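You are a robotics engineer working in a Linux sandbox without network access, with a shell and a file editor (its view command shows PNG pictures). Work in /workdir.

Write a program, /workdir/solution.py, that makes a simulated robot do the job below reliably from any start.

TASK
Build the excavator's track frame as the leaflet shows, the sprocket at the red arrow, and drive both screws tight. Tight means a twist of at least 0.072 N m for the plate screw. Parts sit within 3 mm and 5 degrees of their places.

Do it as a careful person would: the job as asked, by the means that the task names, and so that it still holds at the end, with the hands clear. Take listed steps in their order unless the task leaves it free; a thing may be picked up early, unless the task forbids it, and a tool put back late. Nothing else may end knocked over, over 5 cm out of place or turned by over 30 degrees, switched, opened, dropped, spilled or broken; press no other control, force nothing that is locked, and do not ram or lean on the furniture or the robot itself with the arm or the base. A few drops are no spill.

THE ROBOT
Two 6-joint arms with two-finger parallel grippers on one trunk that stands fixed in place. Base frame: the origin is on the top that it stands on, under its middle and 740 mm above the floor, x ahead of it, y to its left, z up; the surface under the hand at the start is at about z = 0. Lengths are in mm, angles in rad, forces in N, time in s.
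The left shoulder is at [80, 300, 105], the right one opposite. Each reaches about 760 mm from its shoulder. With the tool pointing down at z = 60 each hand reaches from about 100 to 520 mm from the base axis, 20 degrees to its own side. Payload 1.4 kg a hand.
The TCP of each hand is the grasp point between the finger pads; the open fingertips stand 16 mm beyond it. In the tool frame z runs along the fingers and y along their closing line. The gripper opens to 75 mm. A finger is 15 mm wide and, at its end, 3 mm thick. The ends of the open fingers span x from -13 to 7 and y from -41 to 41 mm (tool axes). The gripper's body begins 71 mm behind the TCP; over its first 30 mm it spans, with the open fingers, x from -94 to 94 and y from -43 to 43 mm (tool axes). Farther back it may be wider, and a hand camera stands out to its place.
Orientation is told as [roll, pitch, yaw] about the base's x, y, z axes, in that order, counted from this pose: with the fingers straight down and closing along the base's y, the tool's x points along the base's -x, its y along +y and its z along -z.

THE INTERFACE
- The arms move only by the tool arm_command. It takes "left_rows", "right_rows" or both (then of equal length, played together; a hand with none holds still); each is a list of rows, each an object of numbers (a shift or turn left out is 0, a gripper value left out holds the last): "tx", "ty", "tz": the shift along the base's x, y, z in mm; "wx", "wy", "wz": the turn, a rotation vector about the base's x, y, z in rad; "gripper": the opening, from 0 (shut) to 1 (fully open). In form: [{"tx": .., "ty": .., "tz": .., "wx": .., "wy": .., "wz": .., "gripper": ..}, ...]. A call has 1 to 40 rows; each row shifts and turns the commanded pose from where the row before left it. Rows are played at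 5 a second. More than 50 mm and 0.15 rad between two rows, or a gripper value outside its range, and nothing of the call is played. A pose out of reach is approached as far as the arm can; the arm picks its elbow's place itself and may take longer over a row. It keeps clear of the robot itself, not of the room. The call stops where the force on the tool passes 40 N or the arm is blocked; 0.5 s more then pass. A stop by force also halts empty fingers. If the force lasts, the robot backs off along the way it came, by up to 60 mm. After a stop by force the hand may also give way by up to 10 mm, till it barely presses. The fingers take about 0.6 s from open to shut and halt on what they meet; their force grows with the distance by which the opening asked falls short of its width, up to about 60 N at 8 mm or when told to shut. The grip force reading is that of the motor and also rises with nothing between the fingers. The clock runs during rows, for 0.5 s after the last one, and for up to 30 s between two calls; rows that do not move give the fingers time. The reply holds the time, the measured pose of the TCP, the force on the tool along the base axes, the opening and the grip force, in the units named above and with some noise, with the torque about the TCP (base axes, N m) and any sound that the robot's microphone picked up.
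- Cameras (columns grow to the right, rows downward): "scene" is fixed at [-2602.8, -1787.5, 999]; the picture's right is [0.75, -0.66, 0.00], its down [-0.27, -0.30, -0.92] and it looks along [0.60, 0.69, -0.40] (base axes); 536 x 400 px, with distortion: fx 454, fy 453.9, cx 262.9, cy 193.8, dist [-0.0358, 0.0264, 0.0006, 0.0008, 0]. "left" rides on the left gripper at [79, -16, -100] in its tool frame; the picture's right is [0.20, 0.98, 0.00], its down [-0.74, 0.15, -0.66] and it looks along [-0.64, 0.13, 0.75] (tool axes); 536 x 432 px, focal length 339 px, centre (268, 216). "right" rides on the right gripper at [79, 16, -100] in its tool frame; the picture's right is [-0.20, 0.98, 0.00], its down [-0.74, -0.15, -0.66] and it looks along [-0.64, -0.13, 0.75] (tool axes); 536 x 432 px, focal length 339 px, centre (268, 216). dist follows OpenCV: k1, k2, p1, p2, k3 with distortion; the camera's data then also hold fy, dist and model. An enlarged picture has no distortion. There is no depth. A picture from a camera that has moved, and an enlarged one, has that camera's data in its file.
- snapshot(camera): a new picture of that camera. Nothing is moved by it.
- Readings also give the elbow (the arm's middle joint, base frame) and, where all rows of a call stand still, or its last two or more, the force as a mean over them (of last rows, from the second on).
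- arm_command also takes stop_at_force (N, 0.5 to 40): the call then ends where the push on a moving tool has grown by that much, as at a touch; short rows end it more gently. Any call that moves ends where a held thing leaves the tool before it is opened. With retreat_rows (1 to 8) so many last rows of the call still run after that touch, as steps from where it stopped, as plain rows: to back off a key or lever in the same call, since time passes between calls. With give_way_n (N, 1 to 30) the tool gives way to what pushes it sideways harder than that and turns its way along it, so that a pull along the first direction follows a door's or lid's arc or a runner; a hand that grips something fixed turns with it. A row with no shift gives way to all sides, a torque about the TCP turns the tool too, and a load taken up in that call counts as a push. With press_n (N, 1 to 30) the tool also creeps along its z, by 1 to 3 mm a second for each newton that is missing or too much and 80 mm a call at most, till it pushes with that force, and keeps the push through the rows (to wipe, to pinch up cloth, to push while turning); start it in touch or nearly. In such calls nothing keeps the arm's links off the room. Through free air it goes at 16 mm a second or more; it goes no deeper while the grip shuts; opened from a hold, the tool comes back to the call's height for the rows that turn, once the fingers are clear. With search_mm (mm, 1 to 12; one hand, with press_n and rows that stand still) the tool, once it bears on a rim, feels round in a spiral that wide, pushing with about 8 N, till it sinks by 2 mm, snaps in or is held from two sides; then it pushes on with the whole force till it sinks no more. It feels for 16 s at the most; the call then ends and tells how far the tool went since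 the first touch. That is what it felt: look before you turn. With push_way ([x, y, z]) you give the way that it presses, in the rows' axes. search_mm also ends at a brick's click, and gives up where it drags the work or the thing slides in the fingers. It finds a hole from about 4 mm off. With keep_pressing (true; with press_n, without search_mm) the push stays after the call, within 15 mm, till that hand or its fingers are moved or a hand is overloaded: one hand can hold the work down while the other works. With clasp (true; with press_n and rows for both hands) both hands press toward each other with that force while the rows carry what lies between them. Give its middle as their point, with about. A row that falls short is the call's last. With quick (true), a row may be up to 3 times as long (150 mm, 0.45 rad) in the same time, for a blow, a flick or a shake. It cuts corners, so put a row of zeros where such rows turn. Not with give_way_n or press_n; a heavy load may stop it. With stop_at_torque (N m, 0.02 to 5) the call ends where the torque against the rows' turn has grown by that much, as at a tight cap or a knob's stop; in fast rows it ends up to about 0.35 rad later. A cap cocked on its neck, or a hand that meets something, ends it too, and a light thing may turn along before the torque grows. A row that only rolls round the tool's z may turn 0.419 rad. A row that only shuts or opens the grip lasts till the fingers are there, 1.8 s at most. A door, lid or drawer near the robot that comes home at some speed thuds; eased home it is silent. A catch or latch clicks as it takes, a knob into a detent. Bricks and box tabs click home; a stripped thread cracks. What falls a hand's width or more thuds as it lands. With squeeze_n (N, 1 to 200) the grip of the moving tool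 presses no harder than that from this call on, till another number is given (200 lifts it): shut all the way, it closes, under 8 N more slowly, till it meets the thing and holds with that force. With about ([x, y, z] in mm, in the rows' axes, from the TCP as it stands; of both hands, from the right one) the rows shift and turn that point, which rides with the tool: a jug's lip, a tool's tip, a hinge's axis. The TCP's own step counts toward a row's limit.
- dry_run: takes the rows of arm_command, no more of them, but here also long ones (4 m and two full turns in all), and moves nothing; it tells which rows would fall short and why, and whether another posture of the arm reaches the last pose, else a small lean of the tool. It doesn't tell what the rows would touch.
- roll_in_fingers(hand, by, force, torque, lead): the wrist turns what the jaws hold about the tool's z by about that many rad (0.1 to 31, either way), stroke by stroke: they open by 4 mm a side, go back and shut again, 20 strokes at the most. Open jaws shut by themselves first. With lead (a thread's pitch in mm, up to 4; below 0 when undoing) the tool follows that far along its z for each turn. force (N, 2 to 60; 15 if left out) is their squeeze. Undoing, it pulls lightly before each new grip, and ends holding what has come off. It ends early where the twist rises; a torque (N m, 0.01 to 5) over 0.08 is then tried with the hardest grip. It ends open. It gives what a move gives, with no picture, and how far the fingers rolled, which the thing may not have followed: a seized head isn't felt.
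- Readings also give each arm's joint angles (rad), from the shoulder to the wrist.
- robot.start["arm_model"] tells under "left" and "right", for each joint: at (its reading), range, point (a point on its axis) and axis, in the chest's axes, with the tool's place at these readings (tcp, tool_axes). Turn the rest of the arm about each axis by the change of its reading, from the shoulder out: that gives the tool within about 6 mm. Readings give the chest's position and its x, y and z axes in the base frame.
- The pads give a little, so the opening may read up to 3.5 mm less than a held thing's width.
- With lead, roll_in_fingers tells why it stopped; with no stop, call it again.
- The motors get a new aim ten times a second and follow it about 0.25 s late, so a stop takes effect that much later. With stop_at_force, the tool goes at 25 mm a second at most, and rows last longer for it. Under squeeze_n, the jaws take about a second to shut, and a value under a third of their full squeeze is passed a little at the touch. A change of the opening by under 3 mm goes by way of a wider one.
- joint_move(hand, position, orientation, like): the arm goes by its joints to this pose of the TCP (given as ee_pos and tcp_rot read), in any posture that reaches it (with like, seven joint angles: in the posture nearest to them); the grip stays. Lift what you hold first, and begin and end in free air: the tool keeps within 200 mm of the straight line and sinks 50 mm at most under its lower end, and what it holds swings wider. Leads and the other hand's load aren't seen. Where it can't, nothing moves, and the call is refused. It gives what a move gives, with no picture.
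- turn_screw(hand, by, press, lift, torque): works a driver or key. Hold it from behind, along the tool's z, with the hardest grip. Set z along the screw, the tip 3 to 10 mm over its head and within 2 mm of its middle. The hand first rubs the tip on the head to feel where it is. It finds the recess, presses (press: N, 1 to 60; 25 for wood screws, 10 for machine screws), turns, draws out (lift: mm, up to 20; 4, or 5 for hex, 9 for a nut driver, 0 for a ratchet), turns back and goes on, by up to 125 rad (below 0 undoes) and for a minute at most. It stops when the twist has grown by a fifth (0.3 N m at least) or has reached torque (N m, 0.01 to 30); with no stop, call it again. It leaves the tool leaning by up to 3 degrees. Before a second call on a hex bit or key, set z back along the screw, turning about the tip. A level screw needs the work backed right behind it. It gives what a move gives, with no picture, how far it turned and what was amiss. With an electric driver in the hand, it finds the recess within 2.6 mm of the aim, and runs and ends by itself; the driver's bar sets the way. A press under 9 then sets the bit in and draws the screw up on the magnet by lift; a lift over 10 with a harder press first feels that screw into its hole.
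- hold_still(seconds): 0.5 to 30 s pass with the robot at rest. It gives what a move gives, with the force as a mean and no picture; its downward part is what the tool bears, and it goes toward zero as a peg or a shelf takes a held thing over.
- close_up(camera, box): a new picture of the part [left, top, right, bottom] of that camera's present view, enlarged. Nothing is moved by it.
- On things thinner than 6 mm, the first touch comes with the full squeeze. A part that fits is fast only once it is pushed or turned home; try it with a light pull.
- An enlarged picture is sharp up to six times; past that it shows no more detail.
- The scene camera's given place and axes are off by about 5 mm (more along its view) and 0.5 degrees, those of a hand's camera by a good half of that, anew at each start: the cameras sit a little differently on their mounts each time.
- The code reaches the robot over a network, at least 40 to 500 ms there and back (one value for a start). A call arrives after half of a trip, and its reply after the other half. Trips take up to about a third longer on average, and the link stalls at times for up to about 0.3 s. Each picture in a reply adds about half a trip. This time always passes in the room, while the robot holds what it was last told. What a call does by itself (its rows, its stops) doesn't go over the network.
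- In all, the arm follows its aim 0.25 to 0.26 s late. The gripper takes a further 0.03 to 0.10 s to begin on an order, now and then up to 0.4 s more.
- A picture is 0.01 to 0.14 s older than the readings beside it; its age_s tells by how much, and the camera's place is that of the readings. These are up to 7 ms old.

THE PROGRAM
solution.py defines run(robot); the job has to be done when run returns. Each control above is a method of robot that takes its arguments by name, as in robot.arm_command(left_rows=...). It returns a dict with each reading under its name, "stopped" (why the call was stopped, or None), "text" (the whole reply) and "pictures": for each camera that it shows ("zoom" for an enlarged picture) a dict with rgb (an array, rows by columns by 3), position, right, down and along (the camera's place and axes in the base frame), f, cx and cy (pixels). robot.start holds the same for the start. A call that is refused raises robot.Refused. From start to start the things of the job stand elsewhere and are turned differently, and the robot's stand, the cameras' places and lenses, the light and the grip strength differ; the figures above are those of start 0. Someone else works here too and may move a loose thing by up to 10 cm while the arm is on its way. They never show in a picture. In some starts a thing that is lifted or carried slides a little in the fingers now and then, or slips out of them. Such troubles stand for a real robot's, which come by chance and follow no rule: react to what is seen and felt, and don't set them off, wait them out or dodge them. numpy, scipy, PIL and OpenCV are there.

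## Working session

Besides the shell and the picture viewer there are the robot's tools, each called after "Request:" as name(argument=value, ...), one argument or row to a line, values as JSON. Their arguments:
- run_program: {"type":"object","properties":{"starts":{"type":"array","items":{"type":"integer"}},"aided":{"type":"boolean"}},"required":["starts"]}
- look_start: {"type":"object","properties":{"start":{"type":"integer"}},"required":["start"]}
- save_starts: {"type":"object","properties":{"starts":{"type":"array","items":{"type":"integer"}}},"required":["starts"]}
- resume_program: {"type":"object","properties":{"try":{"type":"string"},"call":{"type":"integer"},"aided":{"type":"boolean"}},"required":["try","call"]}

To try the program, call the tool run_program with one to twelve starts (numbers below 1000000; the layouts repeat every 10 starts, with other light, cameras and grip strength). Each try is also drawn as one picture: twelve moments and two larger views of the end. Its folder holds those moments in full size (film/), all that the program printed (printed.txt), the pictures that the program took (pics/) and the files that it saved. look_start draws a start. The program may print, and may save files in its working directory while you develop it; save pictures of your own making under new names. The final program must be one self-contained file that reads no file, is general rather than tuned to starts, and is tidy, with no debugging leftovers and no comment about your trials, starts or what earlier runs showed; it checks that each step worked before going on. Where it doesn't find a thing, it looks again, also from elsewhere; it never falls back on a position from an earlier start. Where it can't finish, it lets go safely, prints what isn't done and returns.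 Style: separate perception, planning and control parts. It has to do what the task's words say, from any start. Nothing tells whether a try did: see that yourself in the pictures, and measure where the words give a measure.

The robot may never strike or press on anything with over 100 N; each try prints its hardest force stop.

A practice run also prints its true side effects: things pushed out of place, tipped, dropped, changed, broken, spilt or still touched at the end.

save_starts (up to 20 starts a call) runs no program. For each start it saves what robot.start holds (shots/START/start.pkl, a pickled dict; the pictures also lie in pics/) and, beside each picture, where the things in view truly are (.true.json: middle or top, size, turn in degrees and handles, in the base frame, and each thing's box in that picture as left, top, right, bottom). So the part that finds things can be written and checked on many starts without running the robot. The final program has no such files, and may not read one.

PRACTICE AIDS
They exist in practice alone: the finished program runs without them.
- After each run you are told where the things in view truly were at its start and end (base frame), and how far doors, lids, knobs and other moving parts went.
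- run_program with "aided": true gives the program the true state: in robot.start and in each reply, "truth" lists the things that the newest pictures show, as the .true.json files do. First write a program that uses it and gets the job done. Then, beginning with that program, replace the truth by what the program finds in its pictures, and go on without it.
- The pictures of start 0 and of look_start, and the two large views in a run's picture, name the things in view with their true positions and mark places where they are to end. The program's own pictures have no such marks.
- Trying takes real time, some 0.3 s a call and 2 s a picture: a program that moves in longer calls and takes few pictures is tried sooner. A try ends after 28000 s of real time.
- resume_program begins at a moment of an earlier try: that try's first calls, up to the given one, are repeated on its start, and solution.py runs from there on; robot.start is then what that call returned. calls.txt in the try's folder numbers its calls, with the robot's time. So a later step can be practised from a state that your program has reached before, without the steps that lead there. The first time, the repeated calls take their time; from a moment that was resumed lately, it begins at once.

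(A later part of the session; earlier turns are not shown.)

View /workdir/pics/a.png

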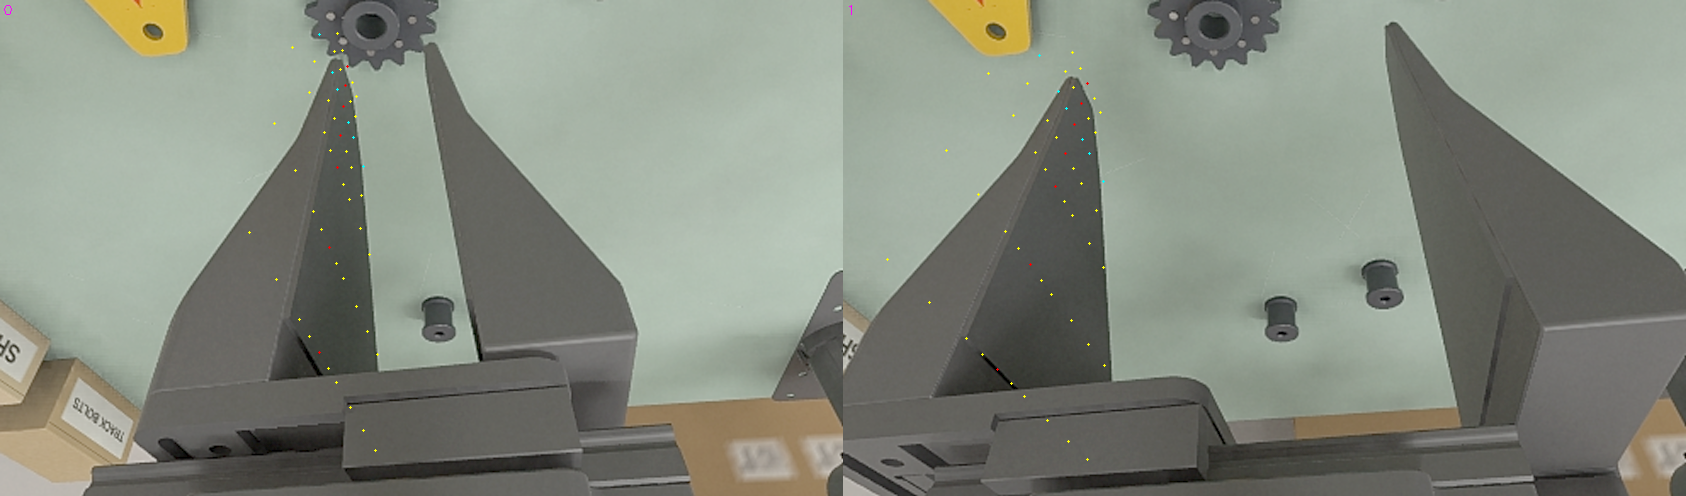

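View /workdir/pics/b.png

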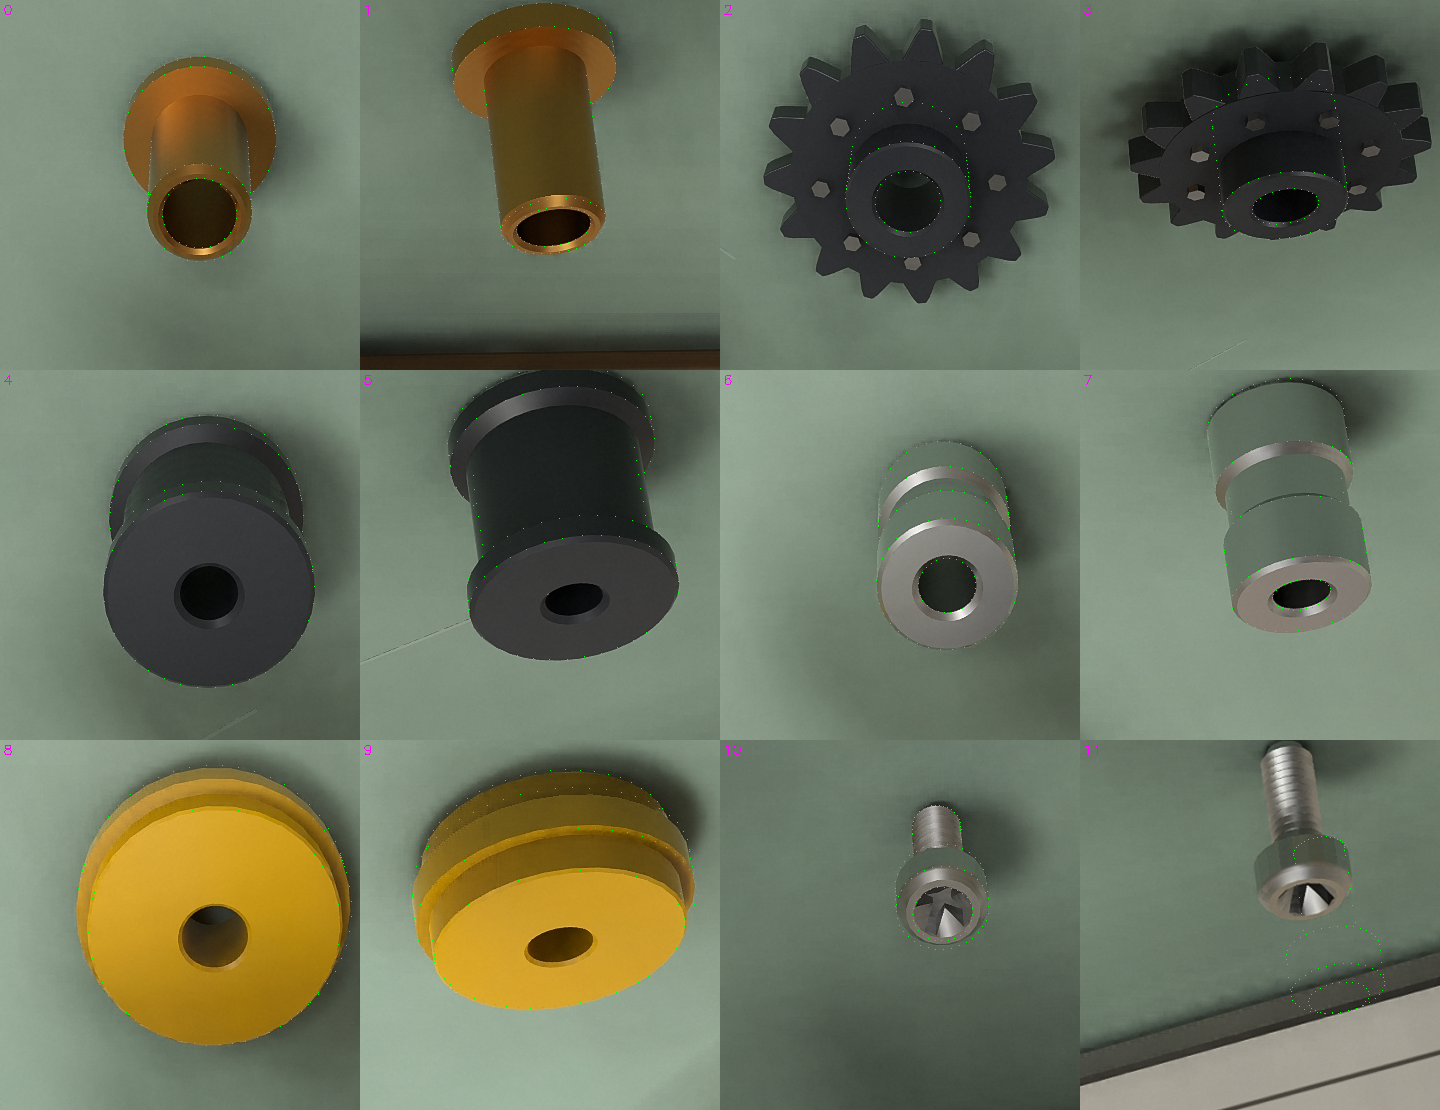

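```bash
cd /workdir; ls; ls src dev runs; wc -l src/*.py; cat src/a_geometry.py src/b_shapes.py
```

```text
dev
pics
runs
shots
solution.py
src
start0
dev:
__pycache__
ba.py
cal20.pkl
dv.py
errm.py
geo.py
geo1.pkl
geo2.pkl
geo2.py
geo3.py
kin.py
lay.py
layouts.pkl
lib0.py
mont.py
poses0.pkl
poses3.pkl
t1.py
t2.py
t3.py
t4.py
t5.py
truecam.py
vis0.py

runs:
002_start1
003_start0
004_start0
005_start1
005_start2
005_start3
005_start4
005_start5
005_start6
005_start7
005_start8
005_start9
006_start10
007_start20
007_start7
008_start20

src:
__pycache__
a_geometry.py
b_shapes.py
c_arm.py
d_fit.py
g_hand.py
  113 src/a_geometry.py
  155 src/b_shapes.py
   98 src/c_arm.py
  216 src/d_fit.py
   92 src/g_hand.py
  674 total
"""Builds the excavator's track frame as its leaflet shows and drives both screws tight.

Parts of this file: geometry, the known shapes, the arm model, perception, planning, control, the job.
Lengths are in mm and angles in rad.  A pose is a 4 x 4 matrix.
"""
import itertools
from dataclasses import dataclass, field
from functools import cached_property

import cv2
import numpy as np
from scipy.optimize import least_squares
from scipy.spatial import ConvexHull
from scipy.spatial.transform import Rotation

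# ======================================================================================================
# Geometry
# ======================================================================================================

UP = np.array([0.0, 0.0, 1.0])
FINGERS_DOWN = np.diag([-1.0, 1.0, -1.0])


def unit(v):
    return v / np.maximum(np.linalg.norm(v, axis=-1, keepdims=True), 1e-12)


def norm(v):
    return float(np.linalg.norm(v))


def wrap(angle):
    return (angle + np.pi) % (2 * np.pi) - np.pi


def cross(a, b):
    return np.array([a[1] * b[2] - a[2] * b[1], a[2] * b[0] - a[0] * b[2], a[0] * b[1] - a[1] * b[0]])


def turn(vector):
    """The rotation matrix of a rotation vector."""
    x, y, z = vector
    angle = (x * x + y * y + z * z) ** 0.5
    if angle < 1e-12:
        return np.eye(3)
    k = np.array([[0, -z, y], [z, 0, -x], [-y, x, 0]]) / angle
    return np.eye(3) + np.sin(angle) * k + (1 - np.cos(angle)) * k @ k


def turn_of(matrix):
    """The rotation vector of a rotation matrix."""
    return Rotation.from_matrix(matrix[:3, :3]).as_rotvec()


def turn_between(a, b):
    """The least rotation that takes direction a to direction b."""
    axis = cross(a, b)
    return turn(unit(axis) * np.arctan2(norm(axis), np.dot(a, b)))


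def pose(position=(0, 0, 0), rotation=None):
    result = np.eye(4)
    result[:3, 3] = position
    if rotation is not None:
        result[:3, :3] = rotation
    return result


def flat_pose(x, y, yaw=0.0, z=0.0):
    return pose((x, y, z), turn((0, 0, yaw)))


def inverse(p):
    return pose(-p[:3, :3].T @ p[:3, 3], p[:3, :3].T)


def apply(p, points):
    return np.asarray(points, float) @ p[:3, :3].T + p[:3, 3]


def shifted(p, shift):
    return pose(p[:3, 3] + shift, p[:3, :3])


def turned_about(point, rotation):
    return pose(point - rotation @ point, rotation)


def nudged(p, step):
    """The pose shifted by step[:3] and turned about its own origin by step[3:]."""
    return pose(p[:3, 3] + step[:3], turn(step[3:]) @ p[:3, :3])


def difference(a, b):
    """The step that nudges pose b onto pose a."""
    return np.concatenate([a[:3, 3] - b[:3, 3], turn_of(a[:3, :3] @ b[:3, :3].T)])


def yaw_of(p):
    return float(np.arctan2(p[1, 0], p[0, 0]))


def lean_of(p):
    return float(np.arccos(np.clip(p[2, 2], -1, 1)))


def heading(angle):
    return np.array([np.cos(angle), np.sin(angle), 0.0])


def hand_rotation(yaw, tilt=0.0):
    """Fingers down and closing level, the camera facing along yaw, the tips swung forward by tilt."""
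    return turn((0, 0, yaw)) @ turn((0, -tilt, 0)) @ FINGERS_DOWN
from a_geometry import *
# ======================================================================================================
# The known shapes: the edges that a camera sees of each, and the solids with which it hides other things
# ======================================================================================================


def line_edge(a, b, count, inset=0.0):
    """Points along a straight edge, each with its tangent: rows of six numbers."""
    a, b = np.array(a, float), np.array(b, float)
    along = unit(b - a)
    steps = inset + (norm(b - a) - 2 * inset) * (np.arange(count) + 0.5) / count
    return np.hstack([a + steps[:, None] * along, np.tile(along, (count, 1))])


def circle_edge(x, y, z, radius, count):
    angle = 2 * np.pi * (np.arange(count) + 0.5) / count
    c, s, zero = np.cos(angle), np.sin(angle), np.zeros(count)
    return np.column_stack([x + radius * c, y + radius * s, z + zero, -s, c, zero])


@dataclass
class Cylinder:
    radius: float
    bottom: float
    top: float
    x: float = 0.0
    y: float = 0.0

    def hides(self, points, eye, margin):
        rays = eye - points
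        rise = np.where(np.abs(rays[:, 2]) < 1e-6, 1e-6, rays[:, 2])
        ends = (np.array([[self.bottom - margin], [self.top + margin]]) - points[:, 2]) / rise
        first, last = np.maximum(ends.min(0), 0), np.minimum(ends.max(0), 1)
        offset = points[:, :2] - (self.x, self.y)
        nearest = -(offset * rays[:, :2]).sum(1) / np.maximum((rays[:, :2] ** 2).sum(1), 1e-9)
        closest = offset + rays[:, :2] * np.clip(nearest, first, np.maximum(first, last))[:, None]
        return (first < last) & (np.linalg.norm(closest, axis=1) < self.radius + margin)


class Convex:
    def __init__(self, corners):
        self.corners = np.array(corners, float)
        self.planes = np.unique(ConvexHull(self.corners).equations.round(6), axis=0)

    @classmethod
    def box(cls, xs, ys, zs):
        return cls(list(itertools.product(xs, ys, zs)))

    def distance(self, points):
        """A lower bound of the distance from the solid; negative inside."""
        return (points @ self.planes[:, :3].T + self.planes[:, 3]).max(-1)

    def hides(self, points, eye, margin):
        start = points @ self.planes[:, :3].T + self.planes[:, 3] - margin
        slope = (eye - points) @ self.planes[:, :3].T
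        crossing = -start / np.where(np.abs(slope) < 1e-9, 1e-9, slope)
        first = np.where(slope < -1e-9, crossing, 0).max(1)
        last = np.where(slope > -1e-9, crossing, 1).min(1)
        return np.maximum(first, 0) < np.minimum(last, 1)


def unhidden(edges, eye, solids, margin):
    seen = np.ones(len(edges), bool)
    for solid in solids:
        seen &= ~solid.hides(edges[:, :3], eye, margin)
    return seen


class Turned:
    """A part made on a lathe, standing on its z axis: stacked cylinders, and further circles on its top."""

    def __init__(self, name, steps, marks):
        self.name = name
        self.solids = [Cylinder(*step) for step in steps]
        self.marks = marks
        self.radius = max(solid.radius for solid in self.solids)
        self.height = self.solids[-1].top

    def all_edges(self, eye):
        edges = [circle_edge(0, 0, z, radius, 28) for radius, z in self.marks]
        radii = [0] + [solid.radius for solid in self.solids] + [0]
        for below, solid, above in zip(radii, self.solids, radii[2:]):
            count = 36 if solid.radius < 20 else 56
            edges += [circle_edge(0, 0, z, solid.radius, count)
                      for z, neighbour in ((solid.bottom, below), (solid.top, above)) if neighbour < solid.radius]
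            graze = np.arccos(min(1.0, solid.radius / max(norm(eye[:2]), 1e-6)))
            for side in (-graze, graze):
                foot = heading(np.arctan2(eye[1], eye[0]) + side) * solid.radius
                edges.append(line_edge(foot + solid.bottom * UP, foot + solid.top * UP,
                                       int(round(solid.top - solid.bottom)) // 2 + 1))
        return np.vstack(edges)

    def edges(self, eye):
        edges = self.all_edges(eye)
        return edges[unhidden(edges, eye, self.solids, -0.08)]


BUSH = Turned("axle bush", [(9.5, 0, 3), (6, 3, 22.5)], [(4.25, 22.5)])
TRACK_ROLLER = Turned("track roller", [(12, 0, 3), (9.5, 3, 20), (12, 20, 22.6)], [(3.3, 22.5)])
CARRIER_ROLLER = Turned("carrier roller", [(8, 0, 8), (6.5, 8, 15), (8, 15, 22.5)], [(3.3, 22.5)])
IDLER = Turned("idler wheel", [(23.5, 0, 6), (26.5, 6, 14), (23.5, 14, 20)], [(6.3, 19.5)])
SPROCKET = Turned("drive sprocket", [(12, 0, 19.5)], [(6.3, 19.5)])
SCREW = Turned("plate screw", [(2.5, 0, 11), (4.5, 11, 15)], [(2.9, 16)])

OUTLINE = np.array([(-88, -28), (88, -28), (134, -13), (134, 9), (80, 28), (-80, 28), (-134, 9), (-134, -13)], float)
ARROW = np.array([(-111, -2), (-83.5, -12), (-83.5, 8)])
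AXLES = [(-122, -2), (122, -2)]
TRACK_PINS = [(-69, -21), (-23, -21), (23, -21), (69, -21)]
CARRIER_PINS = [(-70, 21), (70, 21)]
POSTS = [(-30, 10), (36, 10)]
SHEET = 4.0


def sheet_edges(eye):
    """The outline that frame and side plate share, and the red arrow on both."""
    edges = []
    for a, b in zip(OUTLINE, np.roll(OUTLINE, -1, 0)):
        facing = np.dot(eye[:2] - a, (b[1] - a[1], a[0] - b[0])) > 0
        z = 0 if facing == (eye[2] > 0) else SHEET
        edges.append(line_edge((*a, z), (*b, z), int(norm(b - a) / 3.5), 5))
    edges += [line_edge((*a, SHEET), (*b, SHEET), 10, 2.5) for a, b in zip(ARROW, np.roll(ARROW, -1, 0))]
    return edges


class Frame:
    name = "track frame"
    solids = ([Cylinder(3.95, SHEET, 34.0, *at) for at in AXLES]
              + [Cylinder(2.8, SHEET, 31.0, *at) for at in TRACK_PINS + CARRIER_PINS]
              + [Cylinder(4.85, SHEET, 27.4, *at) for at in POSTS])

    def edges(self, eye):
        sheet = np.vstack(sheet_edges(eye))
        tops = [circle_edge(pin.x, pin.y, pin.top, pin.radius, 14) for pin in self.solids]
        threads = [circle_edge(*at, 27.9, 2.25, 10) for at in POSTS]
        return np.vstack([sheet[unhidden(sheet, eye, self.solids, 1.0)]] + tops + threads)


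class Plate:
    name = "side plate"
    solids = [Convex([(*corner, z) for corner in OUTLINE for z in (0, SHEET)])]
    holes = [(at, 4.5) for at in AXLES] + [(at, 3.5) for at in TRACK_PINS + CARRIER_PINS] + [(at, 2.8) for at in POSTS]

    def edges(self, eye):
        return np.vstack(sheet_edges(eye) + [circle_edge(*at, SHEET, radius, 14) for at, radius in self.holes])


FRAME, PLATE = Frame(), Plate()


def gripper_solids(opening):
    """Both fingers and the gripper's body, in the tool's frame."""
    section = [(16, -5, -1, 2), (0, -10, 5, 6), (-20, -17, 10, 16), (-60, -35, 22, 42)]
    fingers = [Convex([(x, side * (opening / 2 + y), z) for z, back, front, thick in section
                       for x in (back, front) for y in (0, thick)]) for side in (-1, 1)]
    return fingers + [Convex.box((-60, 26), (-90, 90), (-100, -58))]
```

```bash
cd /workdir; cat src/c_arm.py src/d_fit.py
```

```text
from a_geometry import *
# ======================================================================================================
# The arm model
# ======================================================================================================

JOINTS = [0, 1, 3, 4, 5, 6]
WRIST_AT_REST = np.pi / 2


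def read_tool(reply, side):
    return pose(reply[side + "_ee_pos"], Rotation.from_euler("xyz", reply[side + "_tcp_rot"]).as_matrix() @ FINGERS_DOWN)


def read_camera(picture):
    axes = np.array([picture["right"], picture["down"], picture["along"]]).T
    return pose(picture["position"], Rotation.from_matrix(axes).as_matrix())


class ArmModel:
    """An arm's kinematics, and the errors that lie between its motor readings and where it really is.

    errors holds six joint offsets, six joint compliances, and the shift and turn of the camera on its mount.
    """

    ERROR_SPREAD = np.r_[np.radians([2, 1.5, 1.5, 2.5, 2.5, 2.5]), np.radians([0.01, 0.05, 0.1, 0.4, 1.0, 2.0]),
                         [2.5] * 3, [0.006] * 3]

    def __init__(self, start, side):
        model = start["arm_model"][side]
        chest = pose(start["chest position"], np.array(start["chest axes"]).T)
        self.rest = np.array(model["at"])[JOINTS]
        self.low, self.high = np.array(model["range"])[JOINTS].T
        self.points = apply(chest, model["point"])[JOINTS]
        self.axes = unit(np.array(model["axis"])[JOINTS] @ chest[:3, :3].T)
        self.rest_tool = chest @ pose(model["tcp"], Rotation.from_matrix(np.array(model["tool_axes"]).T).as_matrix())
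        self.base = self.points[0] * [1, 1, 0]
        self.mount = inverse(read_tool(start, side)) @ read_camera(start["pictures"][side])
        self.errors = np.zeros(18)

    def forward(self, q):
        """The tool's pose, and a point on and the direction of each joint's axis."""
        rotation, shift = np.eye(3), np.zeros(3)
        points, axes = np.empty((6, 3)), np.empty((6, 3))
        for i in range(6):
            points[i], axes[i] = rotation @ self.points[i] + shift, rotation @ self.axes[i]
            rotation = rotation @ turn(self.axes[i] * (q[i] - self.rest[i]))
            shift = points[i] - rotation @ self.points[i]
        return pose(shift, rotation) @ self.rest_tool, points, axes

    def posture(self, q):
        """The joint axes at these readings, with the torque that the arm's weight puts on each."""
        tool, points, axes = self.forward(q)
        masses = np.array([(points[1] + points[2]) / 2, (points[2] + points[3]) / 2, points[4],
                           apply(tool, (-30, 0, -110))])
        weights = np.array([13.7, 9.8, 7.8, 8.8]) / 1000
        carried = np.array([1, 2, 4, 5]) >= np.arange(6)[:, None]
        levers = np.cross(masses - points[:, None], -UP)
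        return points, axes, (np.einsum("jmk,jk->jm", levers, axes) * carried) @ weights

    def bend(self, posture, errors=None):
        """The motion that takes the tool from where it is read to where it is."""
        errors = self.errors if errors is None else errors
        points, axes, torques = posture
        motion = np.eye(4)
        for point, axis, angle in zip(points, axes, errors[:6] + errors[6:12] * torques):
            motion = motion @ turned_about(point, turn(axis * angle))
        return motion

    def camera_on_tool(self, errors=None):
        return nudged(self.mount, (self.errors if errors is None else errors)[12:])

    def real_tool(self, q):
        return self.bend(self.posture(q)) @ self.forward(q)[0]

    def azimuth(self, point):
        return float(np.arctan2(point[1] - self.base[1], point[0] - self.base[0]))

    def radius(self, point):
        return norm(np.asarray(point)[:2] - self.base[:2])

    def solve(self, tool, near=None, margin=0.02):
        """The joint readings that really put the tool there, or None where it is out of reach."""
        if near is None:
            wrist = apply(tool, (-43, 0, -166))
            near = np.array([self.azimuth(wrist) * self.axes[0, 2], 0.4, 1.6, 1.0, WRIST_AT_REST, 0.0])
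        q = np.array(near, float)
        weights = np.array([1, 1, 1, 200, 200, 200])
        for _ in range(25):
            now, points, axes = self.forward(q)
            miss = difference(tool, now) * weights
            if norm(miss) < 0.02:
                q = q - self.errors[:6]
                q = q - self.errors[6:12] * self.posture(q)[2]
                return q if np.all((q > self.low + margin) & (q < self.high - margin)) else None
            jacobian = np.vstack([np.cross(axes, now[:3, 3] - points).T, 200 * axes.T])
            step = np.linalg.solve(jacobian.T @ jacobian + np.eye(6), jacobian.T @ miss)
            q = np.clip(q + step * min(1, 0.6 / np.abs(step).max()), self.low - 0.3, self.high + 0.3)
        return None
from b_shapes import *
from c_arm import *
# ======================================================================================================
# Perception: fitting the known shapes to pictures
# ======================================================================================================

PICTURE_SIZE = np.array([536, 432])


class View:
    """A picture from a hand's camera, with what is needed to tell where that camera really was."""

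    def __init__(self, picture, arm, q, opening):
        self.rgb = picture["rgb"]
        self.f = picture["f"]
        self.centre = np.array([picture["cx"], picture["cy"]]) - 0.5
        self.arm, self.opening = arm, opening
        self.posture = arm.posture(q)
        self.read_tool = read_camera(picture) @ inverse(arm.mount)
        lab = cv2.cvtColor(self.rgb.astype(np.float32) / 255, cv2.COLOR_RGB2Lab) * np.float32([1, 1.3, 1.3])
        self.lab = cv2.GaussianBlur(lab, (0, 0), 0.7)
        self.gripper = gripper_solids(opening)
        self.update()

    def update(self):
        """Places the camera by the arm's present calibration."""
        self.tool = self.arm.bend(self.posture) @ self.read_tool
        self.camera = self.tool @ self.arm.camera_on_tool()
        self.eye = self.camera[:3, 3]

    def pixels(self, points):
        local = (np.asarray(points, float) - self.eye) @ self.camera[:3, :3]
        return local[..., :2] / np.maximum(local[..., 2:], 1.0) * self.f + self.centre

    def rays(self, pixels):
        flat = (np.asarray(pixels, float) - self.centre) / self.f
        return unit(np.concatenate([flat, np.ones_like(flat[..., :1])], -1) @ self.camera[:3, :3].T)

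    def on_level(self, pixels, z):
        rays = self.rays(pixels)
        return self.eye + rays * (z - self.eye[2]) / np.minimum(rays[..., 2:], -1e-3)

    def in_picture(self, pixels, border=3):
        return np.all((pixels > border) & (pixels < np.array(self.rgb.shape[1::-1]) - 1 - border), -1)

    def in_sight(self, points, others=(), margin=0.7):
        """Which points lie in the picture, hidden neither by the gripper nor by the other (shape, pose) things."""
        seen = self.in_picture(self.pixels(points))
        for solids, place in [(self.gripper, self.tool)] + [(shape.solids, place) for shape, place in others]:
            back = inverse(place)
            seen &= unhidden(apply(back, points), apply(back, self.eye), solids, margin)
        return seen

    def outline(self, shape, place, others=(), whole=False):
        """The shape's edge points as seen here: their places in the room and the picture, and their normals."""
        edges = shape.edges(apply(inverse(place), self.eye))
        points, tangents = apply(place, edges[:, :3]), edges[:, 3:] @ place[:3, :3].T
        if not whole:
            seen = self.in_sight(points, others)
            points, tangents = points[seen], tangents[seen]
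        pixels = self.pixels(points)
        return points, pixels, unit(self.pixels(points + 0.1 * tangents) - pixels)[:, ::-1] * (1, -1)

    def edge_peaks(self, pixels, normals, reach):
        """Along each normal: the offsets of the colour steps, and their strengths."""
        offsets = np.arange(-reach - 2, reach + 3)
        tangents = normals[:, ::-1] * (1, -1)
        grid = (pixels[:, None, None] + normals[:, None, None] * offsets[:, None, None]
                + tangents[:, None, None] * np.array([-1.3, 0, 1.3])[:, None])
        colours = cv2.remap(self.lab, grid.reshape(len(pixels), -1, 2).astype(np.float32), None, cv2.INTER_LINEAR,
                            borderMode=cv2.BORDER_REPLICATE).reshape(len(pixels), len(offsets), 3, 3).mean(2)
        slope = np.linalg.norm(colours[:, 2:] - colours[:, :-2], axis=2) / 2
        before, at, after = slope[:, :-2], slope[:, 1:-1], slope[:, 2:]
        peak = (at >= before) & (at > after) & (at > 0.6)
        between = (before - after) / np.minimum(2 * (before - 2 * at + after), -1e-9)
        return offsets[2:-2] + np.where(peak, between, 0), np.where(peak, at, 0)

    @cached_property
    def edge_field(self):
        """Edge strength and direction at each pixel, as the two parts of a doubled angle."""
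        lab = cv2.GaussianBlur(self.lab, (0, 0), 0.8)
        gx, gy = cv2.Sobel(lab, -1, 1, 0) / 8, cv2.Sobel(lab, -1, 0, 1) / 8
        xx, yy, xy = (gx * gx).sum(2), (gy * gy).sum(2), (gx * gy).sum(2)
        gain = 1 / (xx + yy + 1.5 ** 2)
        return [cv2.GaussianBlur(part * gain, (0, 0), 1.0) for part in (xx - yy, 2 * xy)]

    def match(self, pixels, normals, reach):
        """How well these edge points meet the picture's edges at each shift of up to reach pixels."""
        size = 2 * reach + 1
        pixels = pixels.round().astype(int)
        corner = pixels.min(0)
        span = pixels.max(0) - corner + 1
        total = np.zeros((size, size), np.float32)
        weights = (normals[:, 0] ** 2 - normals[:, 1] ** 2, 2 * normals[:, 0] * normals[:, 1])
        for part, weight in zip(self.edge_field, weights):
            kernel = np.zeros(span[::-1], np.float32)
            np.add.at(kernel, tuple((pixels - corner).T[::-1]), weight)
            window = cv2.warpAffine(part, np.float32([[1, 0, reach - corner[0]], [0, 1, reach - corner[1]]]),
                                    tuple(int(n) for n in span + size - 1), flags=cv2.INTER_NEAREST)
            total += cv2.matchTemplate(window, kernel, cv2.TM_CCORR)
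        return total / len(pixels)


@dataclass
class Fit:
    pose: np.ndarray
    share: float = 0.0
    count: int = 0
    information: np.ndarray = None


def search(view, shape, guess, reach, turns=(0.0,), scales=(1.0,), others=(), level=False):
    """The pose within reach (mm) of the guess at which the shape's edges best meet the picture's.

    The guess is swung about the camera, or with level it slides over the table; it is tried at each turn about
    the line of sight (the upright, with level) and at each scale.
    """
    points = view.outline(shape, guess, others)[0]
    if len(points) < 10:
        return guess, 0.0
    middle = points.mean(0)
    sight = middle - view.eye
    reach = int(np.ceil(reach * view.f / norm(sight)))
    best = (guess, -1.0)
    for angle, scale in itertools.product(turns, scales):
        centre = view.eye + sight / scale
        tried = shifted(turned_about(middle, turn((UP if level else unit(sight)) * angle)) @ guess, centre - middle)
        points, pixels, normals = view.outline(shape, tried, others)
        if len(points) < 10:
            continue
        scores = view.match(pixels, normals, reach)
        row, column = np.unravel_index(scores.argmax(), scores.shape)
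        if scores[row, column] > best[1]:
            pixel = view.pixels(centre) + (column - reach, row - reach)
            move = (pose(view.on_level(pixel, centre[2]) - centre) if level
                    else turned_about(view.eye, turn_between(unit(sight), view.rays(pixel))))
            best = (move @ tried, float(scores[row, column]))
    return best


def refine(views, shape, guess, spread, others=(), widths=(4, 2.5, 1.5, 1, 0.8), expected=None):
    """Draws the shape's edges onto those in the pictures.

    spread tells how far (shifts and turns along the room's axes) the pose may lie from the expected one.
    """
    expected = guess if expected is None else expected
    prior = np.diag(1 / np.square(spread)) if np.ndim(spread) == 1 else np.linalg.inv(spread)
    place = guess
    for width in widths:
        rows, misses, strengths = [], [], []
        for view in views:
            points, pixels, normals = view.outline(shape, place, others)
            if not len(points):
                continue
            offsets, strength = view.edge_peaks(pixels, normals, int(2.5 * width) + 1)
            liking = np.sqrt(np.minimum(strength, 10)) * np.exp(-offsets ** 2 / (2 * (1.5 * width) ** 2))
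            chosen = np.arange(len(points)), liking.argmax(1)
            local = (points - view.eye) @ view.camera[:3, :3]
            pull = np.column_stack([normals, -(normals * local[:, :2]).sum(1) / local[:, 2]])
            pull = (pull * view.f / local[:, 2:]) @ view.camera[:3, :3].T
            rows.append(np.hstack([pull, np.cross(points - place[:3, 3], pull)]))
            misses.append(offsets[chosen])
            strengths.append(strength[chosen])
        if not rows:
            return Fit(guess, information=prior)
        jacobian, miss, strength = np.vstack(rows), np.concatenate(misses), np.concatenate(strengths)
        away, step = difference(place, expected), np.zeros(6)
        for _ in range(5):
            weight = np.minimum(strength, 3) / 3 / (1 + ((miss - jacobian @ step) / (0.7 * width + 0.3)) ** 2) ** 2
            information = jacobian.T @ (jacobian * weight[:, None])
            step = np.linalg.solve(information + prior, jacobian.T @ (weight * miss) - prior @ away)
        place = nudged(place, step)
    met = (np.abs(miss - jacobian @ step) < 1.2) & (strength > 0)
    return Fit(place, float(met.mean()), int(met.sum()), information)


def fit_frame(view, guess, others=(), rough=False):
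    """The frame's pose in a picture; rough where the arm is not calibrated yet."""
    if rough:
        distance = norm(guess[:3, 3] - view.eye)
        guess = search(view, FRAME, guess, 10 + 0.16 * distance, np.radians(np.arange(-9, 10, 1.5)),
                       (0.9, 0.95, 1, 1.05, 1.1), others)[0]
        guess = refine([view], FRAME, guess, [20] * 3 + [0.1] * 3, others, (5, 3, 2, 1.2)).pose
    guess = search(view, FRAME, guess, 6, np.radians([-1, 0, 1]), (0.98, 1, 1.02), others)[0]
    return refine([view], FRAME, guess, [20] * 3 + [0.1] * 3, others, (3, 2, 1.2, 0.8, 0.8))


def calibrate(arm, sightings, frame, frame_spread):
    """Finds the arm's errors, and the frame's place on the table, from (view, fit) sightings of the frame.

    Returns that place, and for each sighting how many standard deviations of it stay unexplained.
    """
    measured = [inverse(view.camera) @ fit.pose for view, fit in sightings]
    whiten = []
    for view, fit in sightings:
        lever = np.eye(6)
        lever[:3, 3:] = np.cross(fit.pose[:3, 3] - apply(view.tool, (0, 0, -130)), np.eye(3)).T
        play = lever @ np.diag(np.square([0.25] * 3 + [0.002] * 3)) @ lever.T
        noise = np.linalg.inv(fit.information + 1e-4 * np.eye(6))
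        whiten.append(np.linalg.inv(np.linalg.cholesky(play + noise)))
    given = np.array([frame[0, 3], frame[1, 3], yaw_of(frame)])

    def misses(x):
        errors, place = x[:18] * arm.ERROR_SPREAD, flat_pose(*(given + x[18:] * frame_spread))
        mount = arm.camera_on_tool(errors)
        return np.concatenate([w @ difference(arm.bend(view.posture, errors) @ view.read_tool @ mount @ seen, place)
                               for (view, _), seen, w in zip(sightings, measured, whiten)] + [x])

    result = least_squares(misses, np.r_[arm.errors / arm.ERROR_SPREAD, 0, 0, 0], loss="soft_l1", f_scale=2.0,
                           max_nfev=25)
    arm.errors = result.x[:18] * arm.ERROR_SPREAD
    for (view, fit), seen in zip(sightings, measured):
        view.update()
        fit.pose = view.camera @ seen
    return (flat_pose(*(given + result.x[18:] * frame_spread)),
            np.sqrt(np.mean(result.fun[:-21].reshape(-1, 6) ** 2, 1)))
```

```bash
cd /workdir; cat src/g_hand.py dev/dv.py dev/mont.py; cat solution.py
```

```text
from d_fit import *
# ======================================================================================================
# Control: one hand
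# ======================================================================================================

ROW_KEYS = ("tx", "ty", "tz", "wx", "wy", "wz")
FULL_OPENING = 75.0


class Hand:
    """Moves one arm in the room's true coordinates, and takes its pictures."""

    def __init__(self, robot, side):
        self.robot, self.side = robot, side
        self.arm = ArmModel(robot.start, side)
        self.focal = robot.start["pictures"][side]["f"]
        self.take(robot.start)

    def take(self, reply):
        self.reply = reply
        self.q = np.array(reply[self.side + "_joint angles"])[JOINTS]
        self.read = read_tool(reply, self.side)
        self.opening = reply[self.side + "_opening"]
        self.force = np.array(reply[self.side + "_contact_force"])
        return reply

    @property
    def tool(self):
        return self.arm.bend(self.arm.posture(self.q)) @ self.read

    def play(self, steps, opening=None, **options):
        """Plays rows of shifts and turns; returns why they were stopped, or None."""
        rows = [dict(zip(ROW_KEYS, map(float, step))) for step in steps]
        if opening is not None:
            rows[0]["gripper"] = float(np.clip(opening / FULL_OPENING, 0, 1))
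        for first in range(0, len(rows), 40):
            reply = self.take(self.robot.arm_command(**{self.side + "_rows": rows[first:first + 40]}, **options))
            if reply["stopped"]:
                return reply["stopped"]
        return None

    def follow(self, readings, opening=None, **options):
        """Goes through poses that are given as the motors will read them."""
        return self.play([difference(b, a) for a, b in zip([self.read] + readings, readings)], opening, **options)

    def swing(self, q, opening=None, pace=1.0):
        """Goes to these joint readings with all joints moving evenly."""
        samples = [self.arm.forward(self.q + (q - self.q) * s)[0] for s in np.linspace(0, 1, 9)]
        steps = np.array([difference(b, a) for a, b in zip(samples, samples[1:])])
        longest = max(np.linalg.norm(steps[:, :3], axis=1).max() / 40, np.linalg.norm(steps[:, 3:], axis=1).max() / 0.125)
        count = int(8 * longest / pace) + 1
        return self.follow([self.arm.forward(self.q + (q - self.q) * (i + 1) / count)[0] for i in range(count)], opening)

    def reading_for(self, tool):
        q = self.arm.solve(tool, self.q, margin=-0.1)
        return inverse(self.arm.bend(self.arm.posture(self.q if q is None else q))) @ tool

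    def line(self, tool, stride=20.0, opening=None, **options):
        """Goes to a pose in a straight line, by stride mm a row."""
        whole = difference(self.reading_for(tool), self.read)
        count = int(max(norm(whole[:3]) / stride, norm(whole[3:]) / min(0.12, 0.01 * stride))) + 1
        return self.play([whole / count] * count, opening, **options)

    def settle(self, tool, point=(0, 0, 0), within=0.4, tries=8):
        """Works against friction and sag until the given point of the tool is where that pose has it."""
        target = self.reading_for(tool)
        for _ in range(tries):
            miss = difference(target, self.read)
            off = norm(apply(target, point) - apply(self.read, point))
            if off < within and norm(miss[3:]) < 0.008:
                break
            self.play([miss * (0.8 if off > 2 else 0.6)])
        return norm(apply(target, point) - apply(self.read, point))

    def grip(self, opening, squeeze=None):
        options = {} if squeeze is None else {"squeeze_n": squeeze}
        return self.play([np.zeros(6)], opening, **options)

    def rest(self, seconds=0.5):
        self.take(self.robot.hold_still(seconds=seconds))

    def look(self, point=None, zoom=1.0):
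        """A picture, enlarged about a point of the room if a zoom is given."""
        if zoom <= 1:
            picture = self.robot.snapshot(camera=self.side)["pictures"][self.side]
        else:
            local = apply(inverse(self.tool @ self.arm.camera_on_tool()), point)
            half = PICTURE_SIZE / zoom / 2
            middle = np.clip(local[:2] / local[2] * self.focal + PICTURE_SIZE / 2, half, PICTURE_SIZE - half)
            box = [float(n) for n in np.r_[middle - half, middle + half]]
            picture = self.robot.close_up(camera=self.side, box=box)["pictures"]["zoom"]
        return View(picture, self.arm, self.q, self.opening)
import sys; sys.path[:0]=['/workdir/src','/workdir/dev']
from g_hand import *
import pickle,time
np.set_printoptions(suppress=True,precision=2,linewidth=200)
LOG=[]
_look=Hand.look
def look(self,point=None,zoom=1.0,tag=''):
    v=_look(self,point,zoom); LOG.append(dict(tag=tag,side=self.side,rgb=v.rgb,f=v.f,centre=v.centre,read_tool=v.read_tool,q=self.q.copy(),opening=v.opening,errors=self.arm.errors.copy(),mount=self.arm.mount,truth=getattr(self.robot,'truth',None),t=self.reply['time'])); return v
Hand.look=look
_take=Hand.take
def take(self,reply):
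    extra=[l for l in reply['text'].split('\n') if not l.startswith(('left_','right_','chest','time')) and 'joints allow' not in l]
    if extra or reply['stopped']: print('  !',self.side,reply['time'],reply['stopped'],extra)
    return _take(self,reply)
Hand.take=take
class Spy:
    def __init__(s,robot): s._r=robot; s.start=robot.start; s.Refused=robot.Refused; s.truth=robot.start.get('truth'); s.n=0
    def __getattr__(s,k):
        f=getattr(s._r,k)
        def g(**kw):
            o=f(**kw); s.n+=1
            if o.get('truth'): s.truth=o['truth']
            return o
        return g
def save(robot,**k): pickle.dump(dict(start=robot.start,pics=LOG,**k),open('log.pkl','wb'))
def true(robot,name,near=None):
    ts=[t for t in robot.truth if t['name']==name]
    if near is not None: ts.sort(key=lambda t:norm(np.array(t['centre'][:2])-near[:2]))
    return ts[0] if ts else None
def tpose(t): return flat_pose(t['centre'][0],t['centre'][1],np.radians(t['yaw']),t['foot_top_z'][0])
def view_of(d,k,errors=None,start=None):
    p=d['pics'][k]; start=start or (d['start'] if 'arm_model' in d['start'] else d['start0']); arm=ArmModel(start,p['side']); arm.mount=p['mount']; arm.errors=p['errors'] if errors is None else errors
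    cam=p['read_tool']@arm.mount
    return View(dict(rgb=p['rgb'],f=p['f'],cx=p['centre'][0]+.5,cy=p['centre'][1]+.5,position=cam[:3,3],right=cam[:3,0],down=cam[:3,1],along=cam[:3,2]),arm,p['q'],p['opening'])
def loadrun(r): return pickle.load(open(f'/workdir/runs/{r}/log.pkl','rb'))
def overlay(v,things,k=1,others=()):
    im=cv2.resize(v.rgb,None,fx=k,fy=k,interpolation=cv2.INTER_CUBIC)
    for (s,p),c in zip(things,itertools.cycle([(0,255,0),(255,0,255),(0,255,255),(255,60,0)])):
        for u in v.outline(s,p,others)[1]: cv2.circle(im,tuple(np.round((u+0.5)*k-0.5).astype(int)),0 if k<2 else 1,c,-1)
    return im
def aim_pose(point,yaw,tilt,dist,roll=0):
    R=hand_rotation(yaw,tilt)@turn((roll,0,0))
    return pose(np.array(point)-R@(np.array([79,0,-100])+dist*unit(np.array([-0.42,0,0.91]))),R)
def quick_calib(H,F):
    S=[]; az=H.arm.azimuth(F[:3,3])
    for k,(dy,tilt,dist,roll,x) in enumerate(((0,0.1,260,0,0),(-0.8,0,190,0.3,60),(-1.6,0,200,0,-40),(-1.5,0.3,300,0.4,0),(0,-0.15,190,0,-70),(0,0.3,200,-0.3,70),(0.8,0,190,0,50),(1.6,0,200,0,-40),(1.5,0.3,300,-0.4,0),(0.4,0,180,0,0))):
        T=aim_pose(apply(F,(x,0,10)),az+dy,tilt,dist,roll); q=H.arm.solve(T)
        if q is None: print('no',k); continue
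        H.swing(q,0); H.rest(); v=H.look(tag='cal'); fit=fit_frame(v,F,rough=True)
        if fit.share>0.7: S.append((v,fit))
        else: print('bad',k,fit.share)
    F2,un=calibrate(H.arm,S,F,np.array([.3,.3,.05]))
    print('calib',un,np.degrees(H.arm.errors[:12]),H.arm.errors[12:15],np.degrees(H.arm.errors[15:]),F2[:2,3],np.degrees(yaw_of(F2)))
    return F2
import sys, pickle, numpy as np, cv2
def mont(ims,out,cols=3,scale=1.0,labels=None):
    ims=[cv2.resize(i,None,fx=scale,fy=scale,interpolation=cv2.INTER_AREA) if scale!=1 else i.copy() for i in ims]
    h=max(i.shape[0] for i in ims); w=max(i.shape[1] for i in ims); rows=-(-len(ims)//cols)
    W=np.zeros((h*rows,w*min(cols,len(ims)),3),np.uint8)
    for k,i in enumerate(ims):
        if i.ndim==2: i=np.dstack([i]*3)
        i=np.ascontiguousarray(i)
        cv2.putText(i,str(labels[k] if labels else k),(3,14),0,0.45,(255,0,255),1)
        W[k//cols*h:k//cols*h+i.shape[0],k%cols*w:k%cols*w+i.shape[1]]=i
    cv2.imwrite(out,W[...,::-1])
import sys; sys.path.insert(0,'/workdir/dev')
from dv import *
def run(robot):
    robot=Spy(robot)
    H=Hand(robot,'right'); L=Hand(robot,'left')
    F=quick_calib(H,tpose(true(robot,'track frame')))
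    pickle.dump(dict(errors=H.arm.errors,F=F,start=robot.start),open('cal.pkl','wb')); print('calls',robot.n)
    H.grip(75)
    for name,p,z,yaws in (('bush',(339,-205,12),5,(0,0.3,-0.9)),('sprocket',(347,-49,10),3,(0.7,1.2,0)),('track',(309,-372,12),5,(-0.3,-0.2,-0.8)),('carrier',(298,-438,12),5,(-0.5,-0.6,-1)),('idler',(312,-535,10),3,(-0.7,-1,-1.3)),('screw',(495,-361,8),6,(-0.1,-0.2,0.2))):
        for yaw,(tilt,dist) in zip(yaws,((0.0 if name!='screw' else 0.15,165),(0.6,230),(0.3,185))):
            T=aim_pose(p,yaw,tilt,dist); q=H.arm.solve(T)
            if q is None: print('no',name,tilt); continue
            H.swing(q); e=H.settle(T); H.look(p,z*dist/200,name)
    for x in (-100,-35,35,100):
        p=apply(flat_pose(435,-186,np.radians(-93)),(x,0,18)); T=aim_pose(p,0.1,0.05,180); H.swing(H.arm.solve(T)); H.settle(T); H.look(p,1.6,'plate')
    for yaw in (0.1,1.4,-1.2):
      for x in (-100,-35,35,100):
        p=apply(F,(x,0,18)); T=aim_pose(p,yaw,0.05,175); q=H.arm.solve(T)
        if q is not None: H.swing(q); H.settle(T); H.look(p,1.5,'frame')
    # gripper seen from the left hand
    T=pose((330,-90,120),hand_rotation(0,0)); H.swing(H.arm.solve(T),30); H.settle(T)
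    TL=pose((330,130,150),hand_rotation(-1.3,0.9)); L.swing(L.arm.solve(TL),75); L.rest()
    L.look(tag='grip'); L.look(T[:3,3]+[0,0,20],2.5,'grip')
    T=pose((330,-90,120),hand_rotation(1.57,0)); H.swing(H.arm.solve(T),30); H.settle(T)
    L.look(tag='grip'); L.look(T[:3,3]+[0,0,20],2.5,'grip')
    for o in (0,20,45,75): H.grip(o); H.rest(); H.look(tag='own')
    save(robot,F=F)
```

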